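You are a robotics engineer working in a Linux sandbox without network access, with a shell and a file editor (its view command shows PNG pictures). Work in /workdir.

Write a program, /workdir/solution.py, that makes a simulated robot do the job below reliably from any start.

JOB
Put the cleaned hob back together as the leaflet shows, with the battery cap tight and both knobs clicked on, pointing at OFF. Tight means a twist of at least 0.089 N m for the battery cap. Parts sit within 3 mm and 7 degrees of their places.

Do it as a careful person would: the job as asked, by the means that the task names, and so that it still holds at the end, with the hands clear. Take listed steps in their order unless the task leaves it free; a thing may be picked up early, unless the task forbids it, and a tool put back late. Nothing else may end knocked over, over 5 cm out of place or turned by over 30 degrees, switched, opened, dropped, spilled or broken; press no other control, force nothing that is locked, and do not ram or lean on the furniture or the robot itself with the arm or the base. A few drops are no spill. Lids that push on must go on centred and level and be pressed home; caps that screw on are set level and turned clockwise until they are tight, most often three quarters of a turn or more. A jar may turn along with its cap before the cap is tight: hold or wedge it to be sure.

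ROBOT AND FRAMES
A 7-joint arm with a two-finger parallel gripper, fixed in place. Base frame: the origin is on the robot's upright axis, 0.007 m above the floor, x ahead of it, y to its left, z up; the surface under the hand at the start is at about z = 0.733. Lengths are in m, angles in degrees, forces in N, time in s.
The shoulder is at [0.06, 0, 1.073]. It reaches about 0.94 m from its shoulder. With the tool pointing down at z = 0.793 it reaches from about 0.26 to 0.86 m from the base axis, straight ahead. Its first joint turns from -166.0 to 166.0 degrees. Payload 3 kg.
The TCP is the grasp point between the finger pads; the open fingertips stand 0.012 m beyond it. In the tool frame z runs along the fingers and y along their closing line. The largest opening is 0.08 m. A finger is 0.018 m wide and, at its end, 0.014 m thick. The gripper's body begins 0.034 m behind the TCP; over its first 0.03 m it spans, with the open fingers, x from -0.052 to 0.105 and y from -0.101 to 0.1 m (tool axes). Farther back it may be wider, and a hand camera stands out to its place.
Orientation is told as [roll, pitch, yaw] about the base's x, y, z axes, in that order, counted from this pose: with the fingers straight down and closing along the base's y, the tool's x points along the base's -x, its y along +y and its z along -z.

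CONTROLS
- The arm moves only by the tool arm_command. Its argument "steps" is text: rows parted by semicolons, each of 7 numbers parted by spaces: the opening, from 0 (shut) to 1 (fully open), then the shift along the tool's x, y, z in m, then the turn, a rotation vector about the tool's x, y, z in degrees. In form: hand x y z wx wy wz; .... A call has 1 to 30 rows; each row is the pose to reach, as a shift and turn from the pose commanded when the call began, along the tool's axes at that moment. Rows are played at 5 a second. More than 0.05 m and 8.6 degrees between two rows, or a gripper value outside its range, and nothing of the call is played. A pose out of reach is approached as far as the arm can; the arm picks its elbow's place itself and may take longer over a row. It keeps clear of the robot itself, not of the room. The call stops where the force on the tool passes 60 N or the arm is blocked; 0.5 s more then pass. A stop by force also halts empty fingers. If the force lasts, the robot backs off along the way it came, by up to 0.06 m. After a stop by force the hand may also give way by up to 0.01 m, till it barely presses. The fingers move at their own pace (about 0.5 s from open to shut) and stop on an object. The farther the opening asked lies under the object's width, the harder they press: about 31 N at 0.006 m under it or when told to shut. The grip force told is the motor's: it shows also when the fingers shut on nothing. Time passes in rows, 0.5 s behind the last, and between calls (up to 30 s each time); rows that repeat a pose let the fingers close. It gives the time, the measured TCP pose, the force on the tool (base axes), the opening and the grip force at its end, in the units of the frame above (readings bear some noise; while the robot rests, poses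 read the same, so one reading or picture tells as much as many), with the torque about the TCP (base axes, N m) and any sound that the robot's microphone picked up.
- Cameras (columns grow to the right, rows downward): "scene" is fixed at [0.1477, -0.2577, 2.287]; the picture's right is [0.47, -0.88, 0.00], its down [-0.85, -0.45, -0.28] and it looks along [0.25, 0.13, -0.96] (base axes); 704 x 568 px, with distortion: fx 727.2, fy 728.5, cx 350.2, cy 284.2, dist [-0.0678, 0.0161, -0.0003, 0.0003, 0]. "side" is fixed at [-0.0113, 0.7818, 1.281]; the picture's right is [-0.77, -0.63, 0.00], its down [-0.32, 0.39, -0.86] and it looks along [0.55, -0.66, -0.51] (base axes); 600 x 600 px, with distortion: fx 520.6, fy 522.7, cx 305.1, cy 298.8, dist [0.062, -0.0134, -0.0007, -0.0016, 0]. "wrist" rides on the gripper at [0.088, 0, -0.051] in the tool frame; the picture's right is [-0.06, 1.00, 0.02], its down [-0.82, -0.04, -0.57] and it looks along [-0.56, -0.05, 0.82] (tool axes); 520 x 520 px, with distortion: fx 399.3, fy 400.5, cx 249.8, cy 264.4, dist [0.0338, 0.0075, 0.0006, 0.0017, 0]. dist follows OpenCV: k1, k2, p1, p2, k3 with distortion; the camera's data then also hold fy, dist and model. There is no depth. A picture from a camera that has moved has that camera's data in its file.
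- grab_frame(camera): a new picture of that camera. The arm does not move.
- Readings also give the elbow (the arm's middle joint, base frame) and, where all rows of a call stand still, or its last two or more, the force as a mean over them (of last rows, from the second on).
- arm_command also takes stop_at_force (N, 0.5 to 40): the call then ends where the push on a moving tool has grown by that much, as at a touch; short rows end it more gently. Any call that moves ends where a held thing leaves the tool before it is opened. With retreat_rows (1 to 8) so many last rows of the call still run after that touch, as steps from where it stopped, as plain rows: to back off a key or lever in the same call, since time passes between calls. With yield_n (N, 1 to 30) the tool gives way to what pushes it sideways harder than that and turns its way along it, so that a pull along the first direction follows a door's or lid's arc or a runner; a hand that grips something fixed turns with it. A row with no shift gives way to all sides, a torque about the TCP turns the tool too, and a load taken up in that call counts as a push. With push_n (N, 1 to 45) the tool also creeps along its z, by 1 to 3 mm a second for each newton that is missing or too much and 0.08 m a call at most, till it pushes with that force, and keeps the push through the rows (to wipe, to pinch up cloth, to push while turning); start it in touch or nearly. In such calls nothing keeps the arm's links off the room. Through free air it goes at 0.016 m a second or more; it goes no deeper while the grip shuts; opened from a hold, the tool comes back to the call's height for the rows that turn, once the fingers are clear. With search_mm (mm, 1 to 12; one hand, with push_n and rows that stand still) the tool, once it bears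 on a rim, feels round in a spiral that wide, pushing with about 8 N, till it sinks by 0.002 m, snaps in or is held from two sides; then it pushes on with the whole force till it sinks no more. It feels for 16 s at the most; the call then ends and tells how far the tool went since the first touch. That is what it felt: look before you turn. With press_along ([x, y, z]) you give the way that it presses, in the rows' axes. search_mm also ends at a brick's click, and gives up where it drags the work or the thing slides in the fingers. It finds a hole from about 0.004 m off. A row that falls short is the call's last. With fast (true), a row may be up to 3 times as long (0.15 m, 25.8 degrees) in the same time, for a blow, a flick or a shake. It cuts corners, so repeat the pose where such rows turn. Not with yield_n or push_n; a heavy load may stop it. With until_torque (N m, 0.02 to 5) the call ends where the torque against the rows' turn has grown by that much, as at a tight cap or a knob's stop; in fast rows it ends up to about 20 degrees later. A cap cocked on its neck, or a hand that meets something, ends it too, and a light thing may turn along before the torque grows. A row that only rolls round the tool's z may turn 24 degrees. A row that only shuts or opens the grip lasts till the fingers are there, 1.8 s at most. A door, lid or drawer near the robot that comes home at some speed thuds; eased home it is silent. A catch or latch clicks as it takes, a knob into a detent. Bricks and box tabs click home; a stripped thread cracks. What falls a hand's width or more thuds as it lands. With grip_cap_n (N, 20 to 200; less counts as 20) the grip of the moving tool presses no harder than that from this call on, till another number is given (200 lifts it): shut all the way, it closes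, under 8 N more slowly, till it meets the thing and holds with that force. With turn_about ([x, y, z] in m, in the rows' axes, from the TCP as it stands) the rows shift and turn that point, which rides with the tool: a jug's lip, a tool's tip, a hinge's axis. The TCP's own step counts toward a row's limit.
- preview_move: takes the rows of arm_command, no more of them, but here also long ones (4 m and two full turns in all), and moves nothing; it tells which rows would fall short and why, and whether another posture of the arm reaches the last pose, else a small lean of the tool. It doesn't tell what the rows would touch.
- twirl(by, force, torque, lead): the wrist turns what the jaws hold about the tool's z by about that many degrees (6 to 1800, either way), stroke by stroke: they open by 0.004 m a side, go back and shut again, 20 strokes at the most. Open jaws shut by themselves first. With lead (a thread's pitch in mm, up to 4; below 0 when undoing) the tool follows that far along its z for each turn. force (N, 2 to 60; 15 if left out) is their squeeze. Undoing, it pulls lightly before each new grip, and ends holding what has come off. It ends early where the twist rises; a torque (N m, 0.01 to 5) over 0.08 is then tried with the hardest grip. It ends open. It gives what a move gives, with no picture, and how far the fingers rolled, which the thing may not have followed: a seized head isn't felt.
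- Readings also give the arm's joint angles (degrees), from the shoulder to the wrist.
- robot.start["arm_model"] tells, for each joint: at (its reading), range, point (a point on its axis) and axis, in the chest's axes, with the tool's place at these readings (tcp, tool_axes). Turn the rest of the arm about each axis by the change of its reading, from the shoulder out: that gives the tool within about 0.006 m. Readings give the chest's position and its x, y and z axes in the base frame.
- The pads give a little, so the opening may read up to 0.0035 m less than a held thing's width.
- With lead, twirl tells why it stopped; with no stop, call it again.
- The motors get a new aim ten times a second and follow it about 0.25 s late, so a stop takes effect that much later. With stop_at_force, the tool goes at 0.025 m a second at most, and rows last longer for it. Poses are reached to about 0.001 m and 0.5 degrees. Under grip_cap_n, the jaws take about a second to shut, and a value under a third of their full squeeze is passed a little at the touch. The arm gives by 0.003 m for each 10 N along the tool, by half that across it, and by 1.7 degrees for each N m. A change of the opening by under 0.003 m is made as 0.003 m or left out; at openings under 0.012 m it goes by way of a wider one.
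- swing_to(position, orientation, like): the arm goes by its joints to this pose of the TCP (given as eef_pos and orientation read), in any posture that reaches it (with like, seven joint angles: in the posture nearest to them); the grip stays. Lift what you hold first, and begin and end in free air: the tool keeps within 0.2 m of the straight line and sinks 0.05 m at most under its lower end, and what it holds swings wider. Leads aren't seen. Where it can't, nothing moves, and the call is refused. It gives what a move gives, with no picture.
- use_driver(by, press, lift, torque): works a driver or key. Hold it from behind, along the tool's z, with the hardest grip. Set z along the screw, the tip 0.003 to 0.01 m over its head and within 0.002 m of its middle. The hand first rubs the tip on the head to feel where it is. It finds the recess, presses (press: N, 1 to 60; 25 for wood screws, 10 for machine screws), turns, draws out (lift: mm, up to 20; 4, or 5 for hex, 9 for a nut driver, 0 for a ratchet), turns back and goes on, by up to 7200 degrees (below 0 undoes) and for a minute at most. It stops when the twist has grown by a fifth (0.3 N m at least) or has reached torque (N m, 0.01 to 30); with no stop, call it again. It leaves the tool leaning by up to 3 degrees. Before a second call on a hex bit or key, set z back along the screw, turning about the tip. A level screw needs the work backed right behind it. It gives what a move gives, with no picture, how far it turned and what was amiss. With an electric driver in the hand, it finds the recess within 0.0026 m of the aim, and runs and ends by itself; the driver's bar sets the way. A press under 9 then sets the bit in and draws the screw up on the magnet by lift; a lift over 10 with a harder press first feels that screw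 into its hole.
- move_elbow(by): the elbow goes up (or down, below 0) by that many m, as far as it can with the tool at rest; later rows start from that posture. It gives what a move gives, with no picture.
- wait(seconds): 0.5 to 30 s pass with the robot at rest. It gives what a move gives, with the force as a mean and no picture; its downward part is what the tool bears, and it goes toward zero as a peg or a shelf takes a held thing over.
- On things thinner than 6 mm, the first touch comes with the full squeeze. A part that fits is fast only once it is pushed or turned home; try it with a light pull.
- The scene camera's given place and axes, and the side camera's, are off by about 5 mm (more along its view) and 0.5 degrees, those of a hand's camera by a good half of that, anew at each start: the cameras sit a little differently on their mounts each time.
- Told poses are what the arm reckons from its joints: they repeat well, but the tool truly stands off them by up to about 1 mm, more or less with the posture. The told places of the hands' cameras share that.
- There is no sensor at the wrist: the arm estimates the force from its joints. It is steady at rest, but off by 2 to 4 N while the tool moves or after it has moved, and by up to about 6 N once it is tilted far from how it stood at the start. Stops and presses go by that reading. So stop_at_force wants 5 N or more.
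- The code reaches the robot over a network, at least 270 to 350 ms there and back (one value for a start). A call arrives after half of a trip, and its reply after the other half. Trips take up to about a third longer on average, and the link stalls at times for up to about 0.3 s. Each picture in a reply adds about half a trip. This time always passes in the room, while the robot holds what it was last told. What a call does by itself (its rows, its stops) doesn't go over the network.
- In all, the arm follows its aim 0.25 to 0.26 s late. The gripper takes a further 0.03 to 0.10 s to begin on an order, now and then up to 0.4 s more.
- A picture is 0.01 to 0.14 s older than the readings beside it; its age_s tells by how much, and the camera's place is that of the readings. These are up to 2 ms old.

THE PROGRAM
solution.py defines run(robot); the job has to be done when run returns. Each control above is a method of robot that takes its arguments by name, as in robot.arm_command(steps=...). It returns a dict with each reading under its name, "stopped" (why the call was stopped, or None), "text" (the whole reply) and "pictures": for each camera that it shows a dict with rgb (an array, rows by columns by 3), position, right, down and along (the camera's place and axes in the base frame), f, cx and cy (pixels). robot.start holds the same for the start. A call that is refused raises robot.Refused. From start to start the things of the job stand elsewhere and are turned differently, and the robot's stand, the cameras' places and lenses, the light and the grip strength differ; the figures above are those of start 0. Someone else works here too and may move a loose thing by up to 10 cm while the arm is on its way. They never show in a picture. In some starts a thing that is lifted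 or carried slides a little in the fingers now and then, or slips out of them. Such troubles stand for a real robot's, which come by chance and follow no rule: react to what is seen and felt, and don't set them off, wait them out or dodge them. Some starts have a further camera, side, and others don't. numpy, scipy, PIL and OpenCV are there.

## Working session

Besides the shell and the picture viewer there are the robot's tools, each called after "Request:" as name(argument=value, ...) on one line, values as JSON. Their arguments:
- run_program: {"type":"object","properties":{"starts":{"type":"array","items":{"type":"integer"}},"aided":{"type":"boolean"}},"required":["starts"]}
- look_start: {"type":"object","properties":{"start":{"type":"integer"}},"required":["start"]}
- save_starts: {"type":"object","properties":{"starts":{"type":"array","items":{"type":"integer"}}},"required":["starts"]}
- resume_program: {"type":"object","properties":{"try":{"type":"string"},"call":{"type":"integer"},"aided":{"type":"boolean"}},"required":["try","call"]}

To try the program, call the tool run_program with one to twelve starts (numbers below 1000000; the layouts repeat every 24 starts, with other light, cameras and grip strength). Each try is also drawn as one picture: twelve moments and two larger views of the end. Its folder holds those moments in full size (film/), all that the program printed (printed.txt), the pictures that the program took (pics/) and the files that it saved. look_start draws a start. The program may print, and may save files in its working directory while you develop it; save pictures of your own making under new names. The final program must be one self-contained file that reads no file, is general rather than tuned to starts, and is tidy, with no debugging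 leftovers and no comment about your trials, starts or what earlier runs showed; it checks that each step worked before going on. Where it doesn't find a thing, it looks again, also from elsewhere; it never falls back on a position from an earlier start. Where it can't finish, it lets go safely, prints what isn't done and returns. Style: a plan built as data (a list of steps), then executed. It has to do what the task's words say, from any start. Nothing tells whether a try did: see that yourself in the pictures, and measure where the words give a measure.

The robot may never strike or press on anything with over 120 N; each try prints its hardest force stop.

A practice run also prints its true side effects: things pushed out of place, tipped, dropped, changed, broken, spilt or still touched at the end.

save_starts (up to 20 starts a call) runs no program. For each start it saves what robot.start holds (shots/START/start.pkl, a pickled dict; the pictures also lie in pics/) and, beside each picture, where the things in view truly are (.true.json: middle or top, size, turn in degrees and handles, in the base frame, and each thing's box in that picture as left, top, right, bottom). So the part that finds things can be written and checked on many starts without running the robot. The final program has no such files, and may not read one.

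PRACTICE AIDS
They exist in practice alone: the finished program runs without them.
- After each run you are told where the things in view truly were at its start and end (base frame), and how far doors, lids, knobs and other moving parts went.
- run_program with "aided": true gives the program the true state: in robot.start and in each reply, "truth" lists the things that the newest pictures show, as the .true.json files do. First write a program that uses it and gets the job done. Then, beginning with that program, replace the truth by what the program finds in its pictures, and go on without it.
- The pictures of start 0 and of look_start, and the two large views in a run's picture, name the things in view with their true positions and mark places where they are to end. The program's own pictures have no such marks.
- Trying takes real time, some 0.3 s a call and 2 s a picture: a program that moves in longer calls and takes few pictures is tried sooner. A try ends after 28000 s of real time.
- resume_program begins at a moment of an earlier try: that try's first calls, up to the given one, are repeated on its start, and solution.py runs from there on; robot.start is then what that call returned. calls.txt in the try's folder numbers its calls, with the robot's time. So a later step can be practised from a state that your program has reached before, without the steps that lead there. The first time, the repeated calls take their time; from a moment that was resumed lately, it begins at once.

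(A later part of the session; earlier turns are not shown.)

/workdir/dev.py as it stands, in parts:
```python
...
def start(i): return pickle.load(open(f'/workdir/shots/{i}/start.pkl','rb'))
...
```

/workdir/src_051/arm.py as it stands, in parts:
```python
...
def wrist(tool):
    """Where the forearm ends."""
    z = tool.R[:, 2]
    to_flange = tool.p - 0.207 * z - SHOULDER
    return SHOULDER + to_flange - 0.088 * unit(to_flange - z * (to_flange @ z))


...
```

```bash
cd /workdir && head -3 runs/051_start4810/calls.txt | cut -c1-250; for s in 4800 4803 4804 4806 4810; do echo == $s; grep -n -i "60 N\|force on\|passed\|backed" runs/051_start$s/calls.txt | cut -c1-300 | head -5; done; cat src/arm.py
```

```text
1 0.2 s grab_frame
2 2.4 s swing_to
3 4.5 s swing_to
== 4800
== 4803
== 4804
== 4806
== 4810
# ---------------------------------------------------------------- the arm

SHOULDER = np.array([0.06, 0.0, 1.073])
UPPER_ARM, FOREARM, FOREARM_KINK = 0.3266, 0.3928, 12.1
FOLDED, STRETCHED = 0.208, UPPER_ARM + FOREARM
FULL_GAP = 0.08
TWIST_MIDDLE, TWIST_RANGE = 45.0, 152.0
HAND = [box(*spans) / 1000 for spans in (
    ((-20, 20), (-102, 102), (-100, -34)), ((-52, -28), (-17, 17), (-83, -45)), ((75, 114), (-20, 20), (-78, -42)),
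    ((30, 85), (-20, 20), (-95, -65)), ((-62, 44), (-62, 44), (-160, -100)))]


def azimuth(p):
    return heading(np.asarray(p) - SHOULDER)


def around(angle, radius, z):
    return np.r_[SHOULDER[:2] + turn("z", angle)[:2, 0] * radius, z]


def facing(yaw, pitch=0.0, roll=0.0):
    """Tool axes; a pitch above 0 raises the camera's side of the hand."""
    return turn("z", yaw) @ turn("x", roll) @ turn("y", pitch) @ DOWN


def unfold(tool):
    """A tool pose as position, lean and yaw, with the yaw on the wrist's own branch."""
    axis = np.cross(-UP, tool.R[:, 2])
    lean = unit(axis) * np.arctan2(np.linalg.norm(axis), -tool.R[2, 2])
    middle = azimuth(tool.p) + TWIST_MIDDLE
    yaw = middle + wrap(Pose(R=rotvec(-lean) @ tool.R @ DOWN).yaw - middle)
    return np.r_[tool.p, np.degrees(lean[:2]), yaw]


def fold(numbers):
    return Pose(numbers[:3], rotvec(np.radians([*numbers[3:5], 0])) @ facing(numbers[5]))


def twist(tool):
    return unfold(tool)[5] - azimuth(tool.p)


def wrist(tool):
    """Where the forearm ends."""
    z = tool.R[:, 2]
    to_flange = tool.p - 0.207 * z - SHOULDER
    return SHOULDER + to_flange - 0.088 * unit(to_flange - z * (to_flange @ z))


def slack(tool):
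    """How much farther the arm could stretch or fold at this tool pose."""
    x, y, z = wrist(tool) - SHOULDER
    return min(STRETCHED - np.linalg.norm([x, y, z]), np.linalg.norm([x, y, max(z, 0)]) - FOLDED)


def within_reach(tool):
    """The tool pose, moved toward the robot or away from it as far as the arm needs."""
    outward = turn("z", azimuth(tool.p))[:, 0]
    moved = (tool.shifted(cm / 100 * outward) for cm in sorted(range(-15, 21), key=abs))
    return next((pose for pose in moved if slack(pose) >= 0.015), tool)


def cramped(tool):
    """Whether the arm, with its elbow on top, has to fold up or wring its wrist to lean the tool like this."""
    x, _, z = tool.R.T
    if z[2] < -0.95:
        return False
    to_wrist = wrist(tool) - SHOULDER
    span = np.linalg.norm(to_wrist)
    bend = np.arccos(min((span ** 2 + FOREARM ** 2 - UPPER_ARM ** 2) / (2 * span * FOREARM), 1))
    dip = np.degrees(bend - np.arcsin(to_wrist[2] / span)) + FOREARM_KINK
    forearm, _, over_forearm = turn("yz", [dip, heading(to_wrist)]).T
    link = unit(forearm - z * (forearm @ z))
    last_joint = twist(tool) + wrap(heading([-x @ link, np.cross(link, x) @ z]) - twist(tool))
    return span < 0.225 or z @ over_forearm > -0.2 or abs(last_joint - TWIST_MIDDLE) > TWIST_RANGE


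def fingers(gap):
    """The fingers as boxes in the tool frame."""
    pieces = ((0.009, 0.0135, -0.007, 0.012), (0.01, 0.021, -0.014, -0.007), (0.011, 0.027, -0.036, -0.014))
    return [box((-half, half), (side * gap / 2, side * (gap / 2 + thick)), z)
            for half, thick, *z in pieces for side in (-1, 1)]


class Setback(Exception):
    """Something didn't go as it should."""


class Impasse(Exception):
    """Trying again won't help."""


class Arm:
    """Moves the tool through poses given in the base frame."""

    def __init__(self, robot):
        self.robot, self.reading, self.gap = robot, robot.start, FULL_GAP
        self.aim = self.pose
        self.sounds = []

    @property
    def pose(self):
        return Pose(self.reading["eef_pos"], turn("xyz", self.reading["orientation"]) @ DOWN)

    @property
    def force(self):
        return np.array(self.reading["contact_force"])

    @property
    def opening(self):
        return self.reading["opening"]

    def told(self, words):
        return words in self.reading["text"]

    def call(self, control, **arguments):
        try:
            self.reading = {**self.reading, **getattr(self.robot, control)(**arguments)}
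        except self.robot.Refused as refusal:
            raise Setback(f"{control} was refused: {refusal}") from refusal
        self.sounds += re.findall(r"\w+", " ".join(re.findall("heard:(.*)", self.reading["text"])))
        return self.reading

    def play(self, poses, **options):
        """One call through the poses; tells whether it ran to its end."""
        rows = []
        for pose in poses:
            change = self.aim.inverse() @ pose
            row = (self.gap / FULL_GAP, *change.p, *Rotation.from_matrix(change.R).as_rotvec(degrees=True))
            rows.append(" ".join(f"{value:.5f}" for value in row))
        if self.call("arm_command", steps=";".join(rows), **options)["stopped"] or self.told("out of reach"):
            self.aim = self.pose
            return False
        self.aim = poses[-1]
        miss = self.aim.inverse() @ self.pose
        if np.linalg.norm(miss.p) < 0.004 and self.force[2] < 3 and np.linalg.norm(self.force) < 7:
            # The commanded pose is never told, so its estimate is drawn toward the readings.
            self.aim = self.aim @ Pose(0.6 * miss.p, rotvec(0.3 * Rotation.from_matrix(miss.R).as_rotvec()))
        return True

    def move(self, *goals, step=0.04, **options):
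        """Goes through the goals in straight lines; tells whether it arrived."""
        poses, here = [], unfold(self.aim)
        for goal in map(unfold, goals):
            way = goal - here
            n = int(max(np.linalg.norm(way[:3]) / step, (np.hypot(*way[3:5]) + abs(way[5])) / 7.5)) + 1
            poses += [fold(here + way * k / n) for k in range(1, n + 1)]
            here = goal
        return all(self.play(poses[k:k + 22], **options) for k in range(0, len(poses), 22))

    def grip(self, gap):
        """Sets the fingers and waits till they are there or hold something; gives their opening."""
        self.gap = float(np.clip(gap, 0, FULL_GAP))
        for _ in range(3):
            self.play([self.aim] * 2)
            excess = self.opening - self.gap
            if abs(excess) < 0.002 or (excess > 0 and self.reading["grasp_force"] > 10):
                break
        return self.opening

    def swing(self, goal):
        """Goes through free air; where it can, by the joints and into the posture with the elbow on top."""
        back = azimuth(self.aim.p) - azimuth(goal.p)
        for short in np.linspace(back, 0, int(abs(back) / 60) + 2)[1:]:
            tool = swung(goal, SHOULDER, short)
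            try:
                self.call("swing_to", position=tool.p.tolist(),
                          orientation=Rotation.from_matrix(tool.R @ DOWN).as_euler("xyz", degrees=True).tolist(),
                          like=[azimuth(wrist(tool)), 10, 0, 110, 0, 50, float(-twist(tool))])
                self.aim = self.pose
            except Setback:
                self.move(tool)
```

```bash
cd /workdir && for s in 4800 4803 4804 4806 4810; do echo == $s; awk 'NF>4' runs/051_start$s/calls.txt | cut -c1-200 | head -30; done; ls runs/051_start4810 runs/051_start4810/film; cat runs/051_start4810/printed.txt; cat src/dbg.py
```

```text
== 4800
== 4803
== 4804
== 4806
== 4810
runs/051_start4810:
calls.txt
film
film.png
pics
printed.txt
solution.py

runs/051_start4810/film:
00_0s.png
01_43s.png
02_67s.png
03_150s.png
04_217s.png
05_301s.png
06_373s.png
07_523s.png
08_728s.png
09_949s.png
10_1055s.png
11_1196s.png
Setback: the wide-holed drip bowl is no longer where it was.
The hob is back together.
import time as _time, pickle as _pk
np.set_printoptions(precision=1, suppress=True, linewidth=200)
_L = {'f': None, 'n': 0, 'depth': 0}
def _log(*a):
    if _L['f'] is None: _L['f'] = open('log.txt', 'w')
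    print(f"[{_L['n']}]", *a, file=_L['f'], flush=True)
def _rel(a, b):
    d = a.inverse() @ b
    return f"{d.p*1e3} {Rotation.from_matrix(d.R).as_rotvec(degrees=True)}"
_call = Arm.call
def _c(self, control, **k):
    _L['n'] += 1
    r = _call(self, control, **k)
    t = r['text']
    extra = [l for l in t.split('\n') if not re.match(r'(t|eef_pos|orientation|contact_force|moment|opening|grasp_force|joint angles|elbow|chest \w+|joints allow.*|mean.*|stops so far):|taken', l)]
    if control != 'grab_frame':
        _log('   .', control, {a: b for a, b in k.items() if a not in ('steps', 'position', 'orientation', 'like')} or '', r['t'], r['eef_pos'], r['orientation'], 'F', r['contact_force'], 'M', r['moment'][2], 'o', r['opening'], 'J', [round(x) for x in r['joint angles']])
    if extra: _log('  !', [e[48:230] if 'out of reach' in e else e[:70] for e in extra], 'REACH' * ('out of reach' in t))
    return r
Arm.call = _c
def _lf(f, when):
    def g(views, layers, pose, scale, spread, search=0, **k):
        r = f(views, layers, pose, scale, spread, search, **k)
        if _L['depth'] in when: _log('  fit', _L['depth'], len(views), 'search', search, 'd', (r.pose.p - pose.p) * 1e3, Rotation.from_matrix(r.pose.R @ pose.R.T).as_rotvec(degrees=True), 'sup %.2f/%.2f n %d' % (r.support, r.latest, r.points))
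        return r
    return g
fit, best_fit = _lf(fit, ['track_hob']), _lf(best_fit, ['measure', 'follow', 'confirm'])
def _wrap(cls, name, after=None, fits=False):
    f = getattr(cls, name)
    def g(self, *a, **k):
        old = _L['depth']; _L['depth'] = name if fits else 0; t = _time.process_time()
        try:
            r = f(self, *a, **k)
        except Setback as e:
            if not getattr(e, 'seen', 0): _log('SETBACK in', name, e); e.seen = 1
            raise
        finally:
            _L['depth'] = old
        if after: after(self, r, _time.process_time() - t, *a)
        return r
    setattr(cls, name, g)
_wrap(Scene, 'measure', fits=True); _wrap(Scene, 'confirm', lambda s, r, t, parts, views: len(views) > 1 and _log('REVIEW', [p.kind.name[-4:] for p in parts]), fits=True); _wrap(Scene, 'track_hob', fits=True); _wrap(Grip, 'follow', fits=True)
_fo = Grip.follow
def _f2(self, view):
    h = self.held; r = _fo(self, view)
    _log('HELD', self.kind.name, (self.held.p - h.p) * 1e3, Rotation.from_matrix(self.held.R @ h.R.T).as_rotvec(degrees=True)); return r
Grip.follow = _f2
def _sv(s, r, t, *a):
    _log('SURVEY', s.hob.p * 1e3, round(s.hob.yaw, 2), round(s.scale * 1e3, 4), s.mount.p * 1e3, 'missing', [k.name for k in s.missing()], 'cpu %.0f' % t)
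    _pk.dump(dict(hob=(s.hob.p, s.hob.R), scale=s.scale, mount=(s.mount.p, s.mount.R), camera=(s.camera.p, s.camera.R), white=s.white, plate=s.plate, table=s.table, heights=s.heights.astype(np.float16) * 0 + (s.heights - s.table).astype(np.float16), parts=[(p.kind.name, p.pose.p, p.pose.R) for p in s.parts]), open('survey.pkl', 'wb'))
_wrap(Scene, 'survey', _sv)
for _n in ('search_near', 'search_all', 'search_seat'):
    _wrap(Scene, _n, lambda s, r, t, k, *a, _n=_n: _log('SEARCH', _n, k.name, [((p.pose.p * 1e3).round().tolist(), round(p.pose.tilt)) for p in s.loose(k)], 'cpu %.0f' % t))
_fa = find_askew
def find_askew(views, kind, centre, *a):
    r = _fa(views, kind, centre, *a)
    _log('  askew', len(views), r and (r.pose.p * 1e3, round(r.pose.tilt), round(r.support, 2))); return r
def _ch(f, w, t, part, *a):
    if not w.hold: return _log('WAY none', part.kind.name, part.pose.p * 1e3, round(part.pose.tilt))
    a, b = part.pose @ w.onset, f.scene.hob @ w.place @ w.grasp
    _log('WAY', part.kind.name, part.pose.p * 1e3, 'cost %.0f width %.0f lean %.0f>%.0f twist %.0f->%.0f slack %.0f cpu %.1f' % (w.cost, w.hold.width, 180 - a.tilt, 180 - b.tilt, twist(a), twist(b), slack(a) * 1e3, t), w.place.p / f.scene.scale, w.hold.skew if any(w.hold.skew) else '')
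_wrap(Fitter, 'choose_seating', _ch); _wrap(Fitter, 'choose_snatch', _ch)
_wrap(Fitter, 'make_room', lambda f, r, t, p: _log('MAKEROOM', p.kind.name, r))
_wrap(Scene, 'clearing', lambda f, r, t: _log('CLEARING', r[0] * 1e3, r[1]))
_wrap(Fitter, 'inspect', lambda f, r, t, part, place: _log('INSPECT', part.kind.name, bool(r), _rel(f.scene.hob @ Pose(place.p), part.pose @ Pose(R=place.R.T))))
for _n in ('pinch', 'carry', 'seat', 'tighten', 'press'): _wrap(Fitter, _n)

_wrap(Fitter, 'stroke', lambda f, r, t, *a: _log('STROKE %.2f' % r, f.arm.sounds))
```

```bash
cd /workdir && grep -h -i "stopped" runs/0[345]*/log.txt | sed -E 's/.*(stopped[^|]*)/\1/; s/[-0-9.]+/N/g' | cut -c1-160 | sort | uniq -c | sort -rn | head -20
```

```text
    338 stopped in row N: the force on the tool changed by as much as was aske'] 
    121 stopped in row N: the force on the tool changed by as much as was ask'] 
    116 stopped in row N: the torque grew by the amount asked; the commanded p'] 
     85 stopped in row N: the torque grew by the amount asked; the commanded '] 
     49 stopped in row N: the held thing left the tool; the commanded pose is now the measured one
     26 stopped in row N: the held thing left the tool; the commanded pose is'] 
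     26 stopped in row N: the held thing left the tool; the commanded pose is '] 
     12 stopped in row N: the force on the tool passed its limit at N N (the '] 
     12 stopped in row N: it sank and bears again, or is held from two sides; '] 
      3 stopped in row N: the force on the tool passed its limit at N N (the'] 
      1 stopped: out of reach
      1 stopped in row N: the arm was blocked; the commanded pose is now the '] 
      1 stopped in row N: the arm was blocked (hand on something outside); the'] 
      1 stopped in row N: the arm was blocked (hand on something outside); th'] 
      1 stopped in row N: the arm was blocked (forearm on something outside); '] 
```

```bash
cd /workdir && grep -B3 -A1 "passed its limit" runs/0[345]*/log.txt | sed -E 's/runs.//; s/.log.txt//; s/ J \[.*//; s/arm_command//' | cut -c1-170 | head -90
```

```text
031_start130-[423]   fit track_hob 1 search 0 d [-0.3 -0.2  0.3] [0. 0. 0.] sup 0.98/0.98 n 44
031_start130-[424]    .   944.2 [0.3649, 0.0544, 0.8557] [-0.2, 4.9, 87.6] F [-0.3, -1.4, 0.4] M 0.07 o 0.0335
031_start130-[425]    .  {'stop_at_force': 7} 946.4 [0.3633, 0.0547, 0.8502] [-0.1, 5.0, 87.7] F [0.0, 0.0, 2.5] M 0.11 o 0.0335
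031_start130:[425]   ! ['stopped in row 6: the force on the tool passed its limit at 60 N (the '] 
031_start130-[426]    .   948.2 [0.3643, 0.0544, 0.8903] [0.0, 5.0, 87.7] F [-1.1, -1.8, 0.3] M -0.18 o 0.0335
--
031_start130-[427]   fit track_hob 1 search 0 d [-0.4 -0.   0.3] [0. 0. 0.] sup 1.00/1.00 n 45
031_start130-[428]    .   951.1 [0.3647, 0.0544, 0.8547] [-0.1, 5.0, 87.7] F [-0.2, -1.3, -0.2] M 0.02 o 0.0335
031_start130-[429]    .  {'stop_at_force': 7} 952.7 [0.364, 0.0544, 0.85] [0.0, 5.0, 87.7] F [1.0, -0.3, 0.1] M 0.07 o 0.0335
031_start130:[429]   ! ['stopped in row 4: the force on the tool passed its limit at 60 N (the '] 
031_start130-[430]    .   954.6 [0.3639, 0.0543, 0.8898] [0.0, 5.0, 87.7] F [1.0, 0.3, -0.7] M -0.04 o 0.0335
--
031_start130-[435]   fit track_hob 1 search 0 d [-0.3 -0.3  0.2] [0. 0. 0.] sup 1.00/1.00 n 44
031_start130-[436]    .   963.7 [0.3646, 0.0566, 0.855] [0.0, 5.0, 87.7] F [1.0, -0.1, 1.2] M 0.0 o 0.0335
031_start130-[437]    .  {'stop_at_force': 7} 965.5 [0.3642, 0.0557, 0.8505] [0.2, 5.1, 87.7] F [0.4, -1.5, -1.3] M 0.12 o 0.0335
031_start130:[437]   ! ['stopped in row 4: the force on the tool passed its limit at 60 N (the '] 
031_start130-[438]    .   967.2 [0.3636, 0.0552, 0.8908] [0.0, 5.0, 87.7] F [-1.1, 1.3, -1.3] M -0.08 o 0.0335
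--
031_start131-[313]    .  {'stop_at_force': 7} 653.5 [0.329, 0.102, 0.8481] [0.2, 14.7, -11.6] F [0.8, -0.2, 1.2] M -0.06 o 0.0299
031_start131-[314]    .  {'stop_at_force': 7} 655.1 [0.329, 0.1024, 0.8444] [0.2, 14.8, -11.5] F [0.8, -0.1, 0.0] M -0.09 o 0.0299
031_start131-[315]    .   656.1 [0.3281, 0.1025, 0.8446] [0.3, 15.1, -11.3] F [-0.8, -2.5, -0.5] M -0.05 o 0.0394
031_start131:[315]   ! ['stopped in row 1: the force on the tool passed its limit at 97 N (the '] 
031_start131-[316]    .   657.3 [0.3278, 0.1014, 0.8445] [0.0, 15.0, -11.5] F [-1.8, -4.0, 1.0] M -0.04 o 0.0367
--
032_start130-[4]    .   954.2 [0.364, 0.0535, 0.855] [-0.3, 4.9, 87.5] F [1.2, 0.9, 0.0] M -0.1 o 0.0335
032_start130-[5]    .   955.2 [0.3664, 0.0545, 0.856] [-0.3, 4.9, 87.6] F [0.3, 0.7, 2.4] M -0.04 o 0.0335
032_start130-[6]    .  {'stop_at_force': 7} 957.6 [0.3669, 0.0548, 0.8514] [-0.3, 4.9, 87.6] F [-0.3, -1.6, 5.1] M 0.11 o 0.0335
032_start130:[6]   ! ['stopped in row 8: the force on the tool passed its limit at 78 N (the '] 
032_start130-[7]    .  {'push_n': 8, 'search_mm': 3} 962.4 [0.3638, 0.0533, 0.8398] [-0.6, 4.8, 87.6] F [1.0, 1.2, 0.0] M 0.05 o 0.0335
--
033_start131-[1]    .   656.1 [0.3276, 0.1019, 0.8446] [0.2, 15.0, -11.6] F [-2.3, -3.1, 0.9] M -0.11 o 0.0371
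033_start131:[1]   ! ['stopped in row 1: the force on the tool passed its limit at 97 N (the '] 
033_start131-[1] GLITCH 0
--
035_start131-[35]   ! ['stopped in row 4: the force on the tool changed by as much as was aske'] 
035_start131-[36]    .   718.0 [0.3292, 0.1026, 0.8487] [0.3, 14.8, -3.4] F [1.9, -3.6, -0.4] M 0.04 o 0.0289
035_start131-[37]    .  {'stop_at_force': 7} 720.2 [0.3295, 0.1023, 0.8433] [0.2, 14.8, -3.5] F [0.6, -1.1, 1.0] M 0.14 o 0.0289
035_start131:[37]   ! ['stopped in row 8: the force on the tool passed its limit at 63 N (the '] 
035_start131-[38]    .   721.6 [0.3296, 0.1023, 0.8433] [0.2, 14.8, -3.5] F [0.6, -0.2, -0.5] M 0.13 o 0.0371
--
035_start131-[518]    .  {'stop_at_force': 8} 1561.0 [0.3302, 0.1038, 0.8412] [0.4, 14.5, 3.5] F [-0.8, -1.2, 0.2] M -0.16 o 0.0218
035_start131-[518]   ! ['stopped in row 3: the force on the tool changed by as much as was aske'] 
035_start131-[519]    .   1562.7 [0.3295, 0.1013, 0.8456] [0.1, 14.6, -14.3] F [1.0, -1.6, 2.6] M -0.07 o 0.0126
035_start131:[519]   ! ['stopped in row 4: the force on the tool passed its limit at 60 N (the '] 
035_start131-[520]    .  {'stop_at_force': 7} 1564.2 [0.3294, 0.1016, 0.8455] [-0.3, 14.7, -16.7] F [1.2, -0.6, -0.4] M -0.15 o 0.0126
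--
035_start131-[676]    .   1837.2 [0.3308, 0.1014, 0.8417] [0.4, 14.3, -35.6] F [0.7, -2.2, -0.2] M -0.16 o 0.0367
035_start131-[677]    .   1838.8 [0.3286, 0.1001, 0.8412] [0.0, 14.5, -36.0] F [-4.7, -5.0, 1.8] M -0.13 o 0.0218
035_start131-[678]    .   1840.9 [0.3328, 0.1026, 0.8442] [-0.3, 13.4, -4.6] F [0.0, 0.5, 0.1] M -0.03 o 0.0119
035_start131:[678]   ! ['stopped in row 7: the force on the tool passed its limit at 60 N (the '] 
035_start131-[679]    .  {'stop_at_force': 8} 1842.6 [0.3331, 0.1041, 0.8472] [0.2, 14.3, 6.0] F [0.4, 1.5, -0.2] M -0.05 o 0.0116
--
035_start131-[742]    .  {'stop_at_force': 8} 1951.9 [0.3296, 0.1048, 0.8418] [0.4, 14.4, 15.0] F [-2.1, -2.6, 2.0] M 0.08 o 0.0211
035_start131-[742]   ! ['stopped in row 3: the force on the tool changed by as much as was aske'] 
035_start131-[743]    .   1953.4 [0.331, 0.1041, 0.8443] [0.5, 14.2, 5.4] F [0.6, 0.1, -0.6] M 0.04 o 0.0126
035_start131:[743]   ! ['stopped in row 4: the force on the tool passed its limit at 60 N (the '] 
035_start131-[744]    .  {'stop_at_force': 7} 1954.8 [0.3314, 0.1031, 0.8443] [0.4, 14.1, -2.0] F [-0.5, -0.3, -0.5] M 0.0 o 0.0126
--
038_start176-[516]    .  {'stop_at_force': 7} 1262.2 [0.3658, 0.088, 0.8341] [-0.1, 0.2, 79.3] F [0.7, 1.3, 0.5] M 0.13 o 0.0324
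038_start176-[516]   ! ['stopped in row 9: the force on the tool changed by as much as was aske'] 
038_start176-[517]    .  {'push_n': 8, 'search_mm': 3} 1263.4 [0.3653, 0.0881, 0.8339] [-0.2, 0.1, 79.3] F [0.2, -0.3, 1.1] M -0.02 o 0.0324
038_start176:[517]   ! ['stopped in row 2: the force on the tool passed its limit at 86 N (the '] 
038_start176-[518]    .   1265.3 [0.3652, 0.0879, 0.8747] [-0.2, 0.1, 79.3] F [1.2, 1.1, -0.1] M 0.03 o 0.0324
--
038_start177-[515]   fit track_hob 1 search 0 d [-0.3 -0.2  0.1] [ 0.   0.  -0.2] sup 0.93/0.93 n 96
038_start177-[516]    .   1295.7 [0.3198, -0.0101, 0.8506] [-0.1, 14.5, 25.0] F [-0.8, -2.3, 2.5] M -0.17 o 0.0296
038_start177-[517]    .  {'stop_at_force': 7} 1300.1 [0.3192, -0.0099, 0.8344] [0.3, 14.6, 25.1] F [-1.3, -1.2, 8.0] M -0.06 o 0.0296
038_start177:[517]   ! ['stopped in row 17: the force on the tool passed its limit at 69 N (the'] 
038_start177-[518]    .   1301.5 [0.3191, -0.0099, 0.8344] [0.3, 14.6, 25.1] F [-1.1, -2.4, 1.9] M 0.02 o 0.0355
--
039_start177-[413]   fit track_hob 1 search 0 d [-0.2 -0.1 -0. ] [ 0.   0.  -0.1] sup 1.00/1.00 n 81
039_start177-[414]    .   995.3 [0.3172, -0.0079, 0.8497] [0.0, 14.9, 15.8] F [-0.7, -1.5, 3.4] M 0.01 o 0.0296
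039_start177-[415]    .  {'stop_at_force': 7} 999.4 [0.3181, -0.0083, 0.8347] [0.0, 15.0, 15.8] F [-1.7, -2.0, 5.9] M -0.14 o 0.0296
039_start177:[415]   ! ['stopped in row 15: the force on the tool passed its limit at 60 N (the'] 
039_start177-[416]    .   1000.9 [0.3181, -0.0082, 0.8347] [0.0, 14.9, 15.8] F [-1.3, -1.7, 3.9] M -0.14 o 0.0355
--
039_start195-[554]   fit track_hob 1 search 0 d [-0.1 -0.  -0.2] [ 0.  0. -0.] sup 1.00/1.00 n 89
039_start195-[555]    .   1314.6 [0.3163, 0.086, 0.8503] [0.4, 14.8, 29.9] F [2.2, -0.3, 1.0] M 0.25 o 0.027
039_start195-[556]    .  {'stop_at_force': 7} 1318.4 [0.3163, 0.0862, 0.8371] [0.2, 14.8, 29.9] F [2.0, 0.2, 1.1] M 0.08 o 0.027
039_start195:[556]   ! ['stopped in row 14: the force on the tool passed its limit at 60 N (the'] 
039_start195-[557]    .   1319.8 [0.3164, 0.0862, 0.8372] [0.2, 14.8, 29.8] F [2.5, -0.8, 0.8] M 0.09 o 0.034
--
044_start236-[586]    .   1392.9 [0.605, -0.2961, 0.854] [-0.1, -10.0, 13.1] F [-1.4, -0.9, 1.8] M 0.17 o 0.04
044_start236-[587]    .  {'stop_at_force': 7} 1396.7 [0.6049, -0.2964, 0.8259] [-0.1, -10.0, 13.1] F [-1.7, -2.4, 1.7] M 0.25 o 0.04
044_start236-[588]    .   1397.7 [0.6047, -0.2962, 0.8261] [-0.1, -10.0, 13.1] F [0.0, -2.2, 0.7] M 0.12 o 0.0285
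044_start236:[588]   ! ['stopped in row 1: the force on the tool passed its limit at 60 N (the '] 
044_start236-[589]    .   1399.1 [0.6043, -0.2961, 0.8467] [-0.1, -10.0, 13.1] F [1.8, -1.6, -0.1] M 0.12 o 0.0285
```

```bash
cd /workdir && sed -n '/^def knob/,/^def support/p' src/parts.py; grep -n "FIN_HOLDS" src/parts.py; sed -n '/^class Hold/,/^def /p' src/parts.py | head -110; cat > where.py <<'E'
import sys,glob,json,numpy as np
d='runs/'+sys.argv[1]; a,b=map(int,sys.argv[2:4])
C=[l.split() for l in open(d+'/calls.txt')]
fs=sorted(glob.glob(d+'/pics/*wrist.json'),key=lambda f:int(f.split('/')[-1].split('_')[0]))
g=[int(c[0]) for c in C if c[3]=='grab_frame']
F=dict(zip(g[::-1],fs[::-1])); t0=0; line=''
for c in C:
    n,t=int(c[0]),float(c[1])
    if a<=n<=b:
        if n in F:
            j=json.load(open(F[n])); print(line); line=f"[{n}] PIC {np.round(j['position'],3)} "
        else: line+=f" {n}{'' if c[3]=='arm_command' else c[3][:2]}:{t-t0:.1f}"
    t0=t
print(line)
E
python3 where.py 051_start4810 380 490
```

```text
def knob():
    body = [Tube(17.9, 0, 8.4), Block((-5.3, -16.5, 7), (5.3, 16.5, 25.7))]
    stripe, flanked = (box(xs, (6, 9, 12), (25.8,)) for xs in ((0,), (-3.7, 0, 3.7)))
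    askew = [dataclasses.replace(FIN_HOLDS[1], spare=12, skew=(yaw, roll), cost=40 + abs(roll) + abs(yaw) / 3)
             for yaw in range(-32, 33, 16) for roll in range(-21, 22, 7)]
    return Kind("knob", 18, [body, [Block((-1.8, 3, 25.7), (1.8, 15, 25.8))]], rims=[(18, 5)],
                paints=[("black", circles(14, 0, 8.4)), ("white", stripe)],
                holds=[*FIN_HOLDS, Hold(36, 1.5, cost=20)], makeshifts=askew,
                mark=(flanked, np.repeat([-1, 2, -1], 3)), period=360,
                entry=13, snug=True, waist=7, leans=(0, 20, 30, 40))


def battery():
    return Kind("battery", 7, [[Tube(6.9, 0, 48.7)]], rims=[(7, 48)], entry=26, sink=18,
                paints=[("green", circle(7, 9)), ("white", circle(3, 48.7))],
                holds=[Hold(14, 26, 8), Hold(14, 37, 5, cost=30)], waist=33, leans=(0,))


def battery_cap():
    return Kind("battery cap", 15, [[Tube(15, 0, 23.2)], [Tube(12, -0.1, 0)]], rims=[(15, 23)], entry=12, sink=1,
                paints=[("red", np.vstack([circle(11, 23.2), circle(15.1, 12)]))],
                holds=[Hold(30, 3), Hold(30, 9, cost=15)], waist=14, leans=(0, 20, 90, 112))


WIDE_BOWL, NARROW_BOWL = bowl("wide-holed drip bowl", 40.7), bowl("narrow-holed drip bowl", 32.7)
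LARGE_HEAD, SMALL_HEAD = head("large burner head", 38.3), head("small burner head", 30.3)
LARGE_RING, SMALL_RING = ring("large flame ring", 29.5), ring("small flame ring", 21.5)
LARGE_CAP, SMALL_CAP = cap("large burner cap", 29.6), cap("small burner cap", 21.7)
BATTERY, BATTERY_CAP, KNOB, SUPPORT = battery(), battery_cap(), knob(), support()
175:FIN_HOLDS = [Hold(33, 10, yaws=(0, 180), pitch=0), Hold(10.6, 16, yaws=(90, 270), pitch=0, cost=30)]
181:    askew = [dataclasses.replace(FIN_HOLDS[1], spare=12, skew=(yaw, roll), cost=40 + abs(roll) + abs(yaw) / 3)
185:                holds=[*FIN_HOLDS, Hold(36, 1.5, cost=20)], makeshifts=askew,
class Hold:
    """A way to pinch a part."""
    width: float
    tips: float             # the fingertips' height over the part's underside
    spare: float = 5        # room beside each open finger
    at: tuple = (0, 0)      # the pinch's offset from the part's axis, across and along the closing line
    yaws: tuple = ALL_ROUND
    roll: float = 0
    pitch: float = 10       # the least lean of the hand; a pad that lies along a round wall may cling to it
    skew: tuple = (0, 0)    # yaw and roll by which the fingers come in askew; the part turns to them as they shut
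    pivot: float = 0        # how far beyond the TCP the part swivels, if it sags
    slop: float = 4.5       # by how much the shut fingers may be off the width
    cost: float = 0

    def fits(self, scale):
        return self.width * scale < FULL_GAP - 0.0045

    def gap(self, scale, spare=None):
        return min(self.width * scale + (spare or self.spare) / 500, FULL_GAP)

    def taking(self, scale):
        """Points on the fingers, wherever they are while they shut."""
        return skin(fingers(self.gap(scale)) + fingers(self.width * scale) * (not any(self.skew)), 0.003)

    def leaving(self, scale):
        """Points on the fingers once they have let go."""
        return skin(fingers(self.gap(scale, 3)), 0.003)

    def tool(self, scale, yaw, pitch):
        """The tool's pose in the part's frame."""
        sin, cos = np.sin(np.radians(pitch)), np.cos(np.radians(pitch))
        over_tips = np.array([max(0.012 * sin - 0.009 * cos, 0), 0, 0.012 * cos + 0.009 * abs(sin)])
        place = np.array([*self.at, self.tips]) * scale + turn("x", self.roll) @ over_tips
        return Pose(turn("z", yaw) @ place, facing(yaw, pitch, self.roll))

    def onset(self, scale, yaw, pitch):
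        """The tool's pose in the part's frame before the fingers shut."""
        return dataclasses.replace(self, roll=self.roll + self.skew[1]).tool(scale, yaw + self.skew[0], pitch)


@dataclasses.dataclass(eq=False)
class Kind:
    """One kind of part. Its origin is the middle of its underside."""
    name: str
    radius: float
    layers: list            # groups of solids that stand out from each other in a picture; the body is first
    rims: list              # round edges seen from above: (radius, height)
    paints: list            # (colour, points on the surface); the main one is first
    holds: list
    entry: float            # how high over its seat it can first meet something
    makeshifts: tuple = ()  # holds that serve only to fetch it from an awkward place
    mark: tuple = None      # what shows its turn: (points, how light they are)
    boss: Tube = None       # what stands out from one of its faces, and so shows which way up it is
    period: int = 0         # the turn after which it looks the same; 0 if it is round
    droop: float = 0        # how far it sags in the pinch, in degrees
    legs: float = 0         # how far from its axis its pairs of legs stand
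    sink: float = 0         # how far it slides into its seat by itself, where the fingers can't follow
    nests: bool = False     # whether its seat is in the part beneath
    snug: bool = False      # whether its seat may have to be felt for
    waist: float = 0        # the height at which it is pinched when it has fallen over
    leans: tuple = ()       # the tilts at which it may then be let go, best first; from 90 on it stays lying

    @property
    def solids(self):
        return [solid for layer in self.layers for solid in layer]

    @property
    def colour(self):
        return self.paints[0][0] if self.paints else None

    @property
    def height(self):
        return max(solid.z[1] for solid in self.solids)

    @property
    def hull(self):
        return circles(self.radius, 0, self.height)

    @property
    def waist_hold(self):
        return Hold(2 * self.radius, self.waist, 6)

    @property
    def plain_layers(self):
        return self.layers[:1] if self.mark else self.layers

    def edges(self):
        return np.vstack([points for solid in self.layers[0] for points, _ in solid.edges(UP)])

    @property
    def middle(self):
        return self.height / 2 * UP

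    def flipped(self, pose, scale):
        """The pose upside down, with much the same outline."""
        return pose @ Pose(sum(self.solids[0].z) * scale * UP, turn("y", 180))

    def attitudes(self):
        """Axes in which it may come to rest after a fall, so close together that its outline differs little."""
        step = 360 / np.hypot(self.radius, self.height / 2) ** 0.9
        yaws = np.arange(0, min(self.period, 180), 1.3 * step) if self.angular else [0]
        steepest = 135 if self.height > self.radius else 45 if self.angular else 95
        for tilt in np.arange(0, steepest, max(step, 10)):
            count = 1 + int(360 * np.sin(np.radians(tilt)) / max(step, 10))
            for toward, yaw in itertools.product(np.linspace(0, 360, count, endpoint=False), yaws):
                yield turn("zyz", [yaw - toward, tilt, toward])

    @property
    def small(self):
 380:5.9 381:2.2
[382] PIC [ 0.361 -0.035  0.952]  383:2.2 384:4.5 385:1.2 386:1.8 387:1.2 388:1.4
[389] PIC [ 0.361 -0.036  0.99 ]  390:4.2
[391] PIC [0.462 0.012 0.972]  392:2.9 393sw:2.4 394:3.1
[395] PIC [ 0.36  -0.035  0.988]  396:1.9 397:3.0
[398] PIC [ 0.362 -0.035  0.934]  399:1.7 400:3.2 401:1.4 402:1.3 403:1.2 404:1.2 405:1.2 406:1.2 407:2.3 408:1.8 409:1.2 410:1.4
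[411] PIC [ 0.362 -0.036  0.988]  412:4.3
[413] PIC [0.462 0.014 0.97 ]  414:3.0 415sw:3.3 416sw:2.7 417:5.1
[418] PIC [ 0.392 -0.689  0.908]  419:2.0 420:3.0
[421] PIC [ 0.396 -0.69   0.854]  422:1.7 423:3.2 424:1.4 425:1.4 426:5.9 427:2.6
[428] PIC [ 0.352 -0.25   0.941]  429:2.2 430:4.5 431:1.7 432:1.8 433:1.2 434:1.4
[435] PIC [ 0.353 -0.25   0.98 ]  436:4.2
[437] PIC [ 0.251 -0.172  0.972]  438:2.9 439sw:2.5 440:2.6
[441] PIC [ 0.352 -0.249  0.981]  442:1.8 443:3.0
[444] PIC [ 0.354 -0.249  0.927]  445:1.7 446:3.4 447:1.4 448:1.2 449:1.3 450:1.2 451:1.2 452:1.2 453:1.3 454:1.2 455:1.2 456:1.3 457:1.0 458:1.4 459:1.8 460:1.2 461:1.5
[462] PIC [ 0.353 -0.25   0.979]  463:4.3
[464] PIC [ 0.25  -0.172  0.971]  465:2.8 466sw:4.0 467:2.3
[468] PIC [0.495 0.046 1.052]  469:4.4
[470] PIC [ 0.366 -0.028  1.053]  471:4.6
[472] PIC [ 0.439 -0.158  1.053]  473:4.3
[474] PIC [ 0.569 -0.085  1.053]  475:5.0 476sw:4.1 477:2.6
[478] PIC [0.398 0.226 0.939]  479:2.3 480:3.0
[481] PIC [0.397 0.228 0.884]  482:2.0 483:3.2 484:1.4 485:1.4 486:1.8
[487] PIC [0.397 0.228 0.919]  488:10.1 489:1.6
[490] PIC [ 0.512 -0.006  0.965] 
```

```bash
cd /workdir; grep -h "stops so far" -r runs/*/printed.txt | head -3; cat src/res.py src/x1.py
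```

```text
bat 82.3 [0.366, -0.0597, 0.8228] [-0.1, 0.0, 10.0] F [-0.2, -1.7, -0.7] M [0.11, 0.02, 0.02] op 0.012 31.7  ['stops so far: 1, the hardest at 76 N', 'stopped in row 10: the force on the tool passed its limit at 76 N (the readings are from after the stop); the commanded pose is now the measured one']
open 83.8 [0.366, -0.0596, 0.8228] [-0.1, -0.1, 10.0] F [0.0, -1.6, -0.7] M [0.13, 0.05, 0.05] op 0.0402 0.0  ['mean force: [-0.07, -1.63, -0.53]', 'stops so far: 1, the hardest at 76 N']
pick 97.0 [0.4884, -0.5361, 0.7509] [0.2, 0.1, -50.0] F [0.5, 0.1, 0.6] M [-0.12, 0.04, -0.01] op 0.0276 31.3 err [-1.1  0.6 -1.2] ['mean force: [0.28, 0.04, 0.92]', 'stops so far: 1, the hardest at 76 N']
def restore(robot, name, done):
    S = _pk.load(open(f'/workdir/runs/{name}/survey.pkl', 'rb'))
    f = Fitter(robot, PLAN); s = f.scene
    s.hob, s.mount, s.camera = (Pose(*S[k]) for k in ('hob', 'mount', 'camera'))
    s.scale, s.white, s.plate, s.table = (S[k] for k in ('scale', 'white', 'plate', 'table'))
    s.heights = S['heights'].astype(np.float32) + np.float32(s.table)
    K = {k.name: k for k in s.wanted}
    s.parts = [Part(K[n], Pose(p, R)) for n, p, R in S['parts']]
    s.berths = [(a.pose.p + b.pose.p) / 2 for a, b in itertools.combinations_with_replacement(s.parts, 2)]
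    for step in PLAN[:done]:
        if step.action == 'seat':
            seat = Pose(np.array([*step.at, step.height]) * s.scale)
            part = min((p for p in s.parts if p.kind is step.kind and not p.seat), key=lambda p: apart(p.pose.p, (s.hob @ seat).p))
            part.seat, part.pose = seat, s.hob @ seat
        f.done[step] = part if step.kind else None
    return f
def which(robot, prefix):
    import glob, json
    return min((d.split('/')[-2] for d in glob.glob(f'/workdir/runs/{prefix}*/survey.pkl')), key=lambda n: np.linalg.norm(np.subtract(json.load(open(f'/workdir/runs/{n}/pics/000_scene.json'))['position'], robot.start['pictures']['scene']['position'])))
def run(robot):
    if robot.start['t'] < 1:
        f = Fitter(robot, PLAN); return f.attempt(PLAN[0])
    f = restore(robot, '047_start2410', 16)
    try:
        while f.undone() and max(f.attempts.values(), default=0) < 2: f.attempt(f.undone()[0])
    except Impasse as e: print(e)
    print(len(f.done))
```

```bash
cd /workdir && cat > probe.py <<'E'
def run(robot):
    print([l[:110] for l in robot.start["text"].split("\n") if l.startswith(("stop", "heard", "eef", "orient", "opening", "contact"))])
E
cp probe.py solution.py
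```

```text
(no output)
```

Request:
resume_program(try="051_start4810", call=431)

```text
start 4810: the program ran to its end; ended at 974 s after 0 calls; force stops 0; side effects: the hand isn't clear of hob knob small; picture: runs/052_start4810/film.png
truly, at the start (base frame, m): demonstration hob middle [0.467, -0.057, 0.792], turned -92.0 degrees; wide-holed drip bowl middle [0.638, 0.27, 0.75], turned -165.0 degrees; large burner head middle [0.642, -0.555, 0.753], turned -138.0 degrees; large flame ring middle [0.698, -0.283, 0.749], turned -170.0 degrees; large burner cap middle [0.727, 0.047, 0.751], turned -167.0 degrees; pan support middle [0.399, 0.279, 0.773], turned -93.0 degrees; narrow-holed drip bowl middle [0.612, -0.401, 0.75], turned -75.0 degrees; small burner head middle [0.616, 0.544, 0.753], turned -9.0 degrees; small flame ring middle [0.678, -0.124, 0.749], turned 120.0 degrees; small burner cap middle [0.831, -0.389, 0.751], turned 80.0 degrees; pan support middle [0.43, -0.405, 0.773], turned -95.0 degrees; spark battery middle [0.298, -0.419, 0.769], turned 61.0 degrees; gas knob middle [0.41, 0.507, 0.756], turned -109.0 degrees; gas knob middle [0.467, -0.63, 0.756], turned -143.0 degrees; battery cap middle [0.524, 0.364, 0.755], turned -72.0 degrees
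truly, at the end (base frame, m): demonstration hob middle [0.467, -0.057, 0.792], turned -92.0 degrees; wide-holed drip bowl middle [0.511, 0.046, 0.82], turned 150.0 degrees; large burner head middle [0.51, 0.047, 0.829], turned -93.0 degrees; large flame ring middle [0.511, 0.047, 0.839], turned -172.0 degrees; large burner cap middle [0.511, 0.047, 0.847], turned -155.0 degrees; pan support middle [0.399, 0.279, 0.773], turned -93.0 degrees; narrow-holed drip bowl middle [0.503, -0.164, 0.82], turned -43.0 degrees; small burner head middle [0.503, -0.164, 0.829], turned -92.0 degrees; small flame ring middle [0.504, -0.163, 0.839], turned -17.0 degrees; small burner cap middle [0.504, -0.164, 0.847], turned -57.0 degrees; pan support middle [0.43, -0.405, 0.773], turned -95.0 degrees; spark battery middle [0.359, -0.053, 0.809], turned 105.0 degrees; gas knob middle [0.363, 0.052, 0.828], turned -92.0 degrees; gas knob middle [0.356, -0.158, 0.83], turned -95.0 degrees; battery cap middle [0.359, -0.053, 0.827], turned -163.0 degrees
['eef_pos: [0.3554, -0.1577, 0.8378]', 'orientation: [0.1, -0.1, 87.5]', 'contact_force: [-0.7, -0.2, 0.7]', 'opening: 0.0388']
```

Request:
resume_program(try="051_start4810", call=457)

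```text
start 4810: the program ran to its end; ended at 1016 s after 0 calls; force stops 1, the hardest at 119 N; side effects: hob knob small is still touched; picture: runs/053_start4810/film.png
truly, at the start (base frame, m): demonstration hob middle [0.467, -0.057, 0.792], turned -92.0 degrees; wide-holed drip bowl middle [0.638, 0.27, 0.75], turned -165.0 degrees; large burner head middle [0.642, -0.555, 0.753], turned -138.0 degrees; large flame ring middle [0.698, -0.283, 0.749], turned -170.0 degrees; large burner cap middle [0.727, 0.047, 0.751], turned -167.0 degrees; pan support middle [0.399, 0.279, 0.773], turned -93.0 degrees; narrow-holed drip bowl middle [0.612, -0.401, 0.75], turned -75.0 degrees; small burner head middle [0.616, 0.544, 0.753], turned -9.0 degrees; small flame ring middle [0.678, -0.124, 0.749], turned 120.0 degrees; small burner cap middle [0.831, -0.389, 0.751], turned 80.0 degrees; pan support middle [0.43, -0.405, 0.773], turned -95.0 degrees; spark battery middle [0.298, -0.419, 0.769], turned 61.0 degrees; gas knob middle [0.41, 0.507, 0.756], turned -109.0 degrees; gas knob middle [0.467, -0.63, 0.756], turned -143.0 degrees; battery cap middle [0.524, 0.364, 0.755], turned -72.0 degrees
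truly, at the end (base frame, m): demonstration hob middle [0.467, -0.057, 0.792], turned -92.0 degrees; wide-holed drip bowl middle [0.511, 0.046, 0.82], turned 150.0 degrees; large burner head middle [0.51, 0.047, 0.829], turned -93.0 degrees; large flame ring middle [0.511, 0.047, 0.839], turned -172.0 degrees; large burner cap middle [0.511, 0.047, 0.847], turned -155.0 degrees; pan support middle [0.399, 0.279, 0.773], turned -93.0 degrees; narrow-holed drip bowl middle [0.503, -0.164, 0.82], turned -43.0 degrees; small burner head middle [0.503, -0.164, 0.829], turned -92.0 degrees; small flame ring middle [0.504, -0.163, 0.839], turned -17.0 degrees; small burner cap middle [0.504, -0.164, 0.847], turned -57.0 degrees; pan support middle [0.43, -0.405, 0.773], turned -95.0 degrees; gas knob middle [0.363, 0.052, 0.828], turned -92.0 degrees; gas knob middle [0.355, -0.157, 0.828], turned -92.0 degrees; battery cap middle [0.359, -0.052, 0.827], turned -163.0 degrees
['eef_pos: [0.3549, -0.1579, 0.8357]', 'orientation: [-0.8, 0.1, 87.7]', 'contact_force: [-1.4, -0.2, -0.3]', 'opening: 0.0336', 'stops so far: 1, the hardest at 119 N']
```

Request:
resume_program(try="051_start4810", call=456)

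```text
start 4810: the program ran to its end; ended at 1015 s after 0 calls; force stops 1, the hardest at 119 N; side effects: hob knob small is still touched; picture: runs/054_start4810/film.png
truly, at the start (base frame, m): demonstration hob middle [0.467, -0.057, 0.792], turned -92.0 degrees; wide-holed drip bowl middle [0.638, 0.27, 0.75], turned -165.0 degrees; large burner head middle [0.642, -0.555, 0.753], turned -138.0 degrees; large flame ring middle [0.698, -0.283, 0.749], turned -170.0 degrees; large burner cap middle [0.727, 0.047, 0.751], turned -167.0 degrees; pan support middle [0.399, 0.279, 0.773], turned -93.0 degrees; narrow-holed drip bowl middle [0.612, -0.401, 0.75], turned -75.0 degrees; small burner head middle [0.616, 0.544, 0.753], turned -9.0 degrees; small flame ring middle [0.678, -0.124, 0.749], turned 120.0 degrees; small burner cap middle [0.831, -0.389, 0.751], turned 80.0 degrees; pan support middle [0.43, -0.405, 0.773], turned -95.0 degrees; spark battery middle [0.298, -0.419, 0.769], turned 61.0 degrees; gas knob middle [0.41, 0.507, 0.756], turned -109.0 degrees; gas knob middle [0.467, -0.63, 0.756], turned -143.0 degrees; battery cap middle [0.524, 0.364, 0.755], turned -72.0 degrees
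truly, at the end (base frame, m): demonstration hob middle [0.467, -0.057, 0.792], turned -92.0 degrees; wide-holed drip bowl middle [0.511, 0.046, 0.82], turned 150.0 degrees; large burner head middle [0.51, 0.047, 0.829], turned -93.0 degrees; large flame ring middle [0.511, 0.047, 0.839], turned -172.0 degrees; large burner cap middle [0.511, 0.047, 0.847], turned -155.0 degrees; pan support middle [0.399, 0.279, 0.773], turned -93.0 degrees; narrow-holed drip bowl middle [0.503, -0.164, 0.82], turned -43.0 degrees; small burner head middle [0.503, -0.164, 0.829], turned -92.0 degrees; small flame ring middle [0.504, -0.163, 0.839], turned -17.0 degrees; small burner cap middle [0.504, -0.164, 0.847], turned -57.0 degrees; pan support middle [0.43, -0.405, 0.773], turned -95.0 degrees; gas knob middle [0.363, 0.052, 0.828], turned -92.0 degrees; gas knob middle [0.355, -0.157, 0.828], turned -92.0 degrees; battery cap middle [0.359, -0.052, 0.827], turned -163.0 degrees
['eef_pos: [0.3549, -0.1579, 0.8357]', 'orientation: [-0.8, 0.1, 87.7]', 'contact_force: [-1.9, 0.4, -0.4]', 'opening: 0.0336', 'heard: snap', 'stops so far: 1, the hardest at 119 N', 'stopped in row 2: the force on the tool passed its limit at 119 N (the readings are from after the stop); the ']
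```

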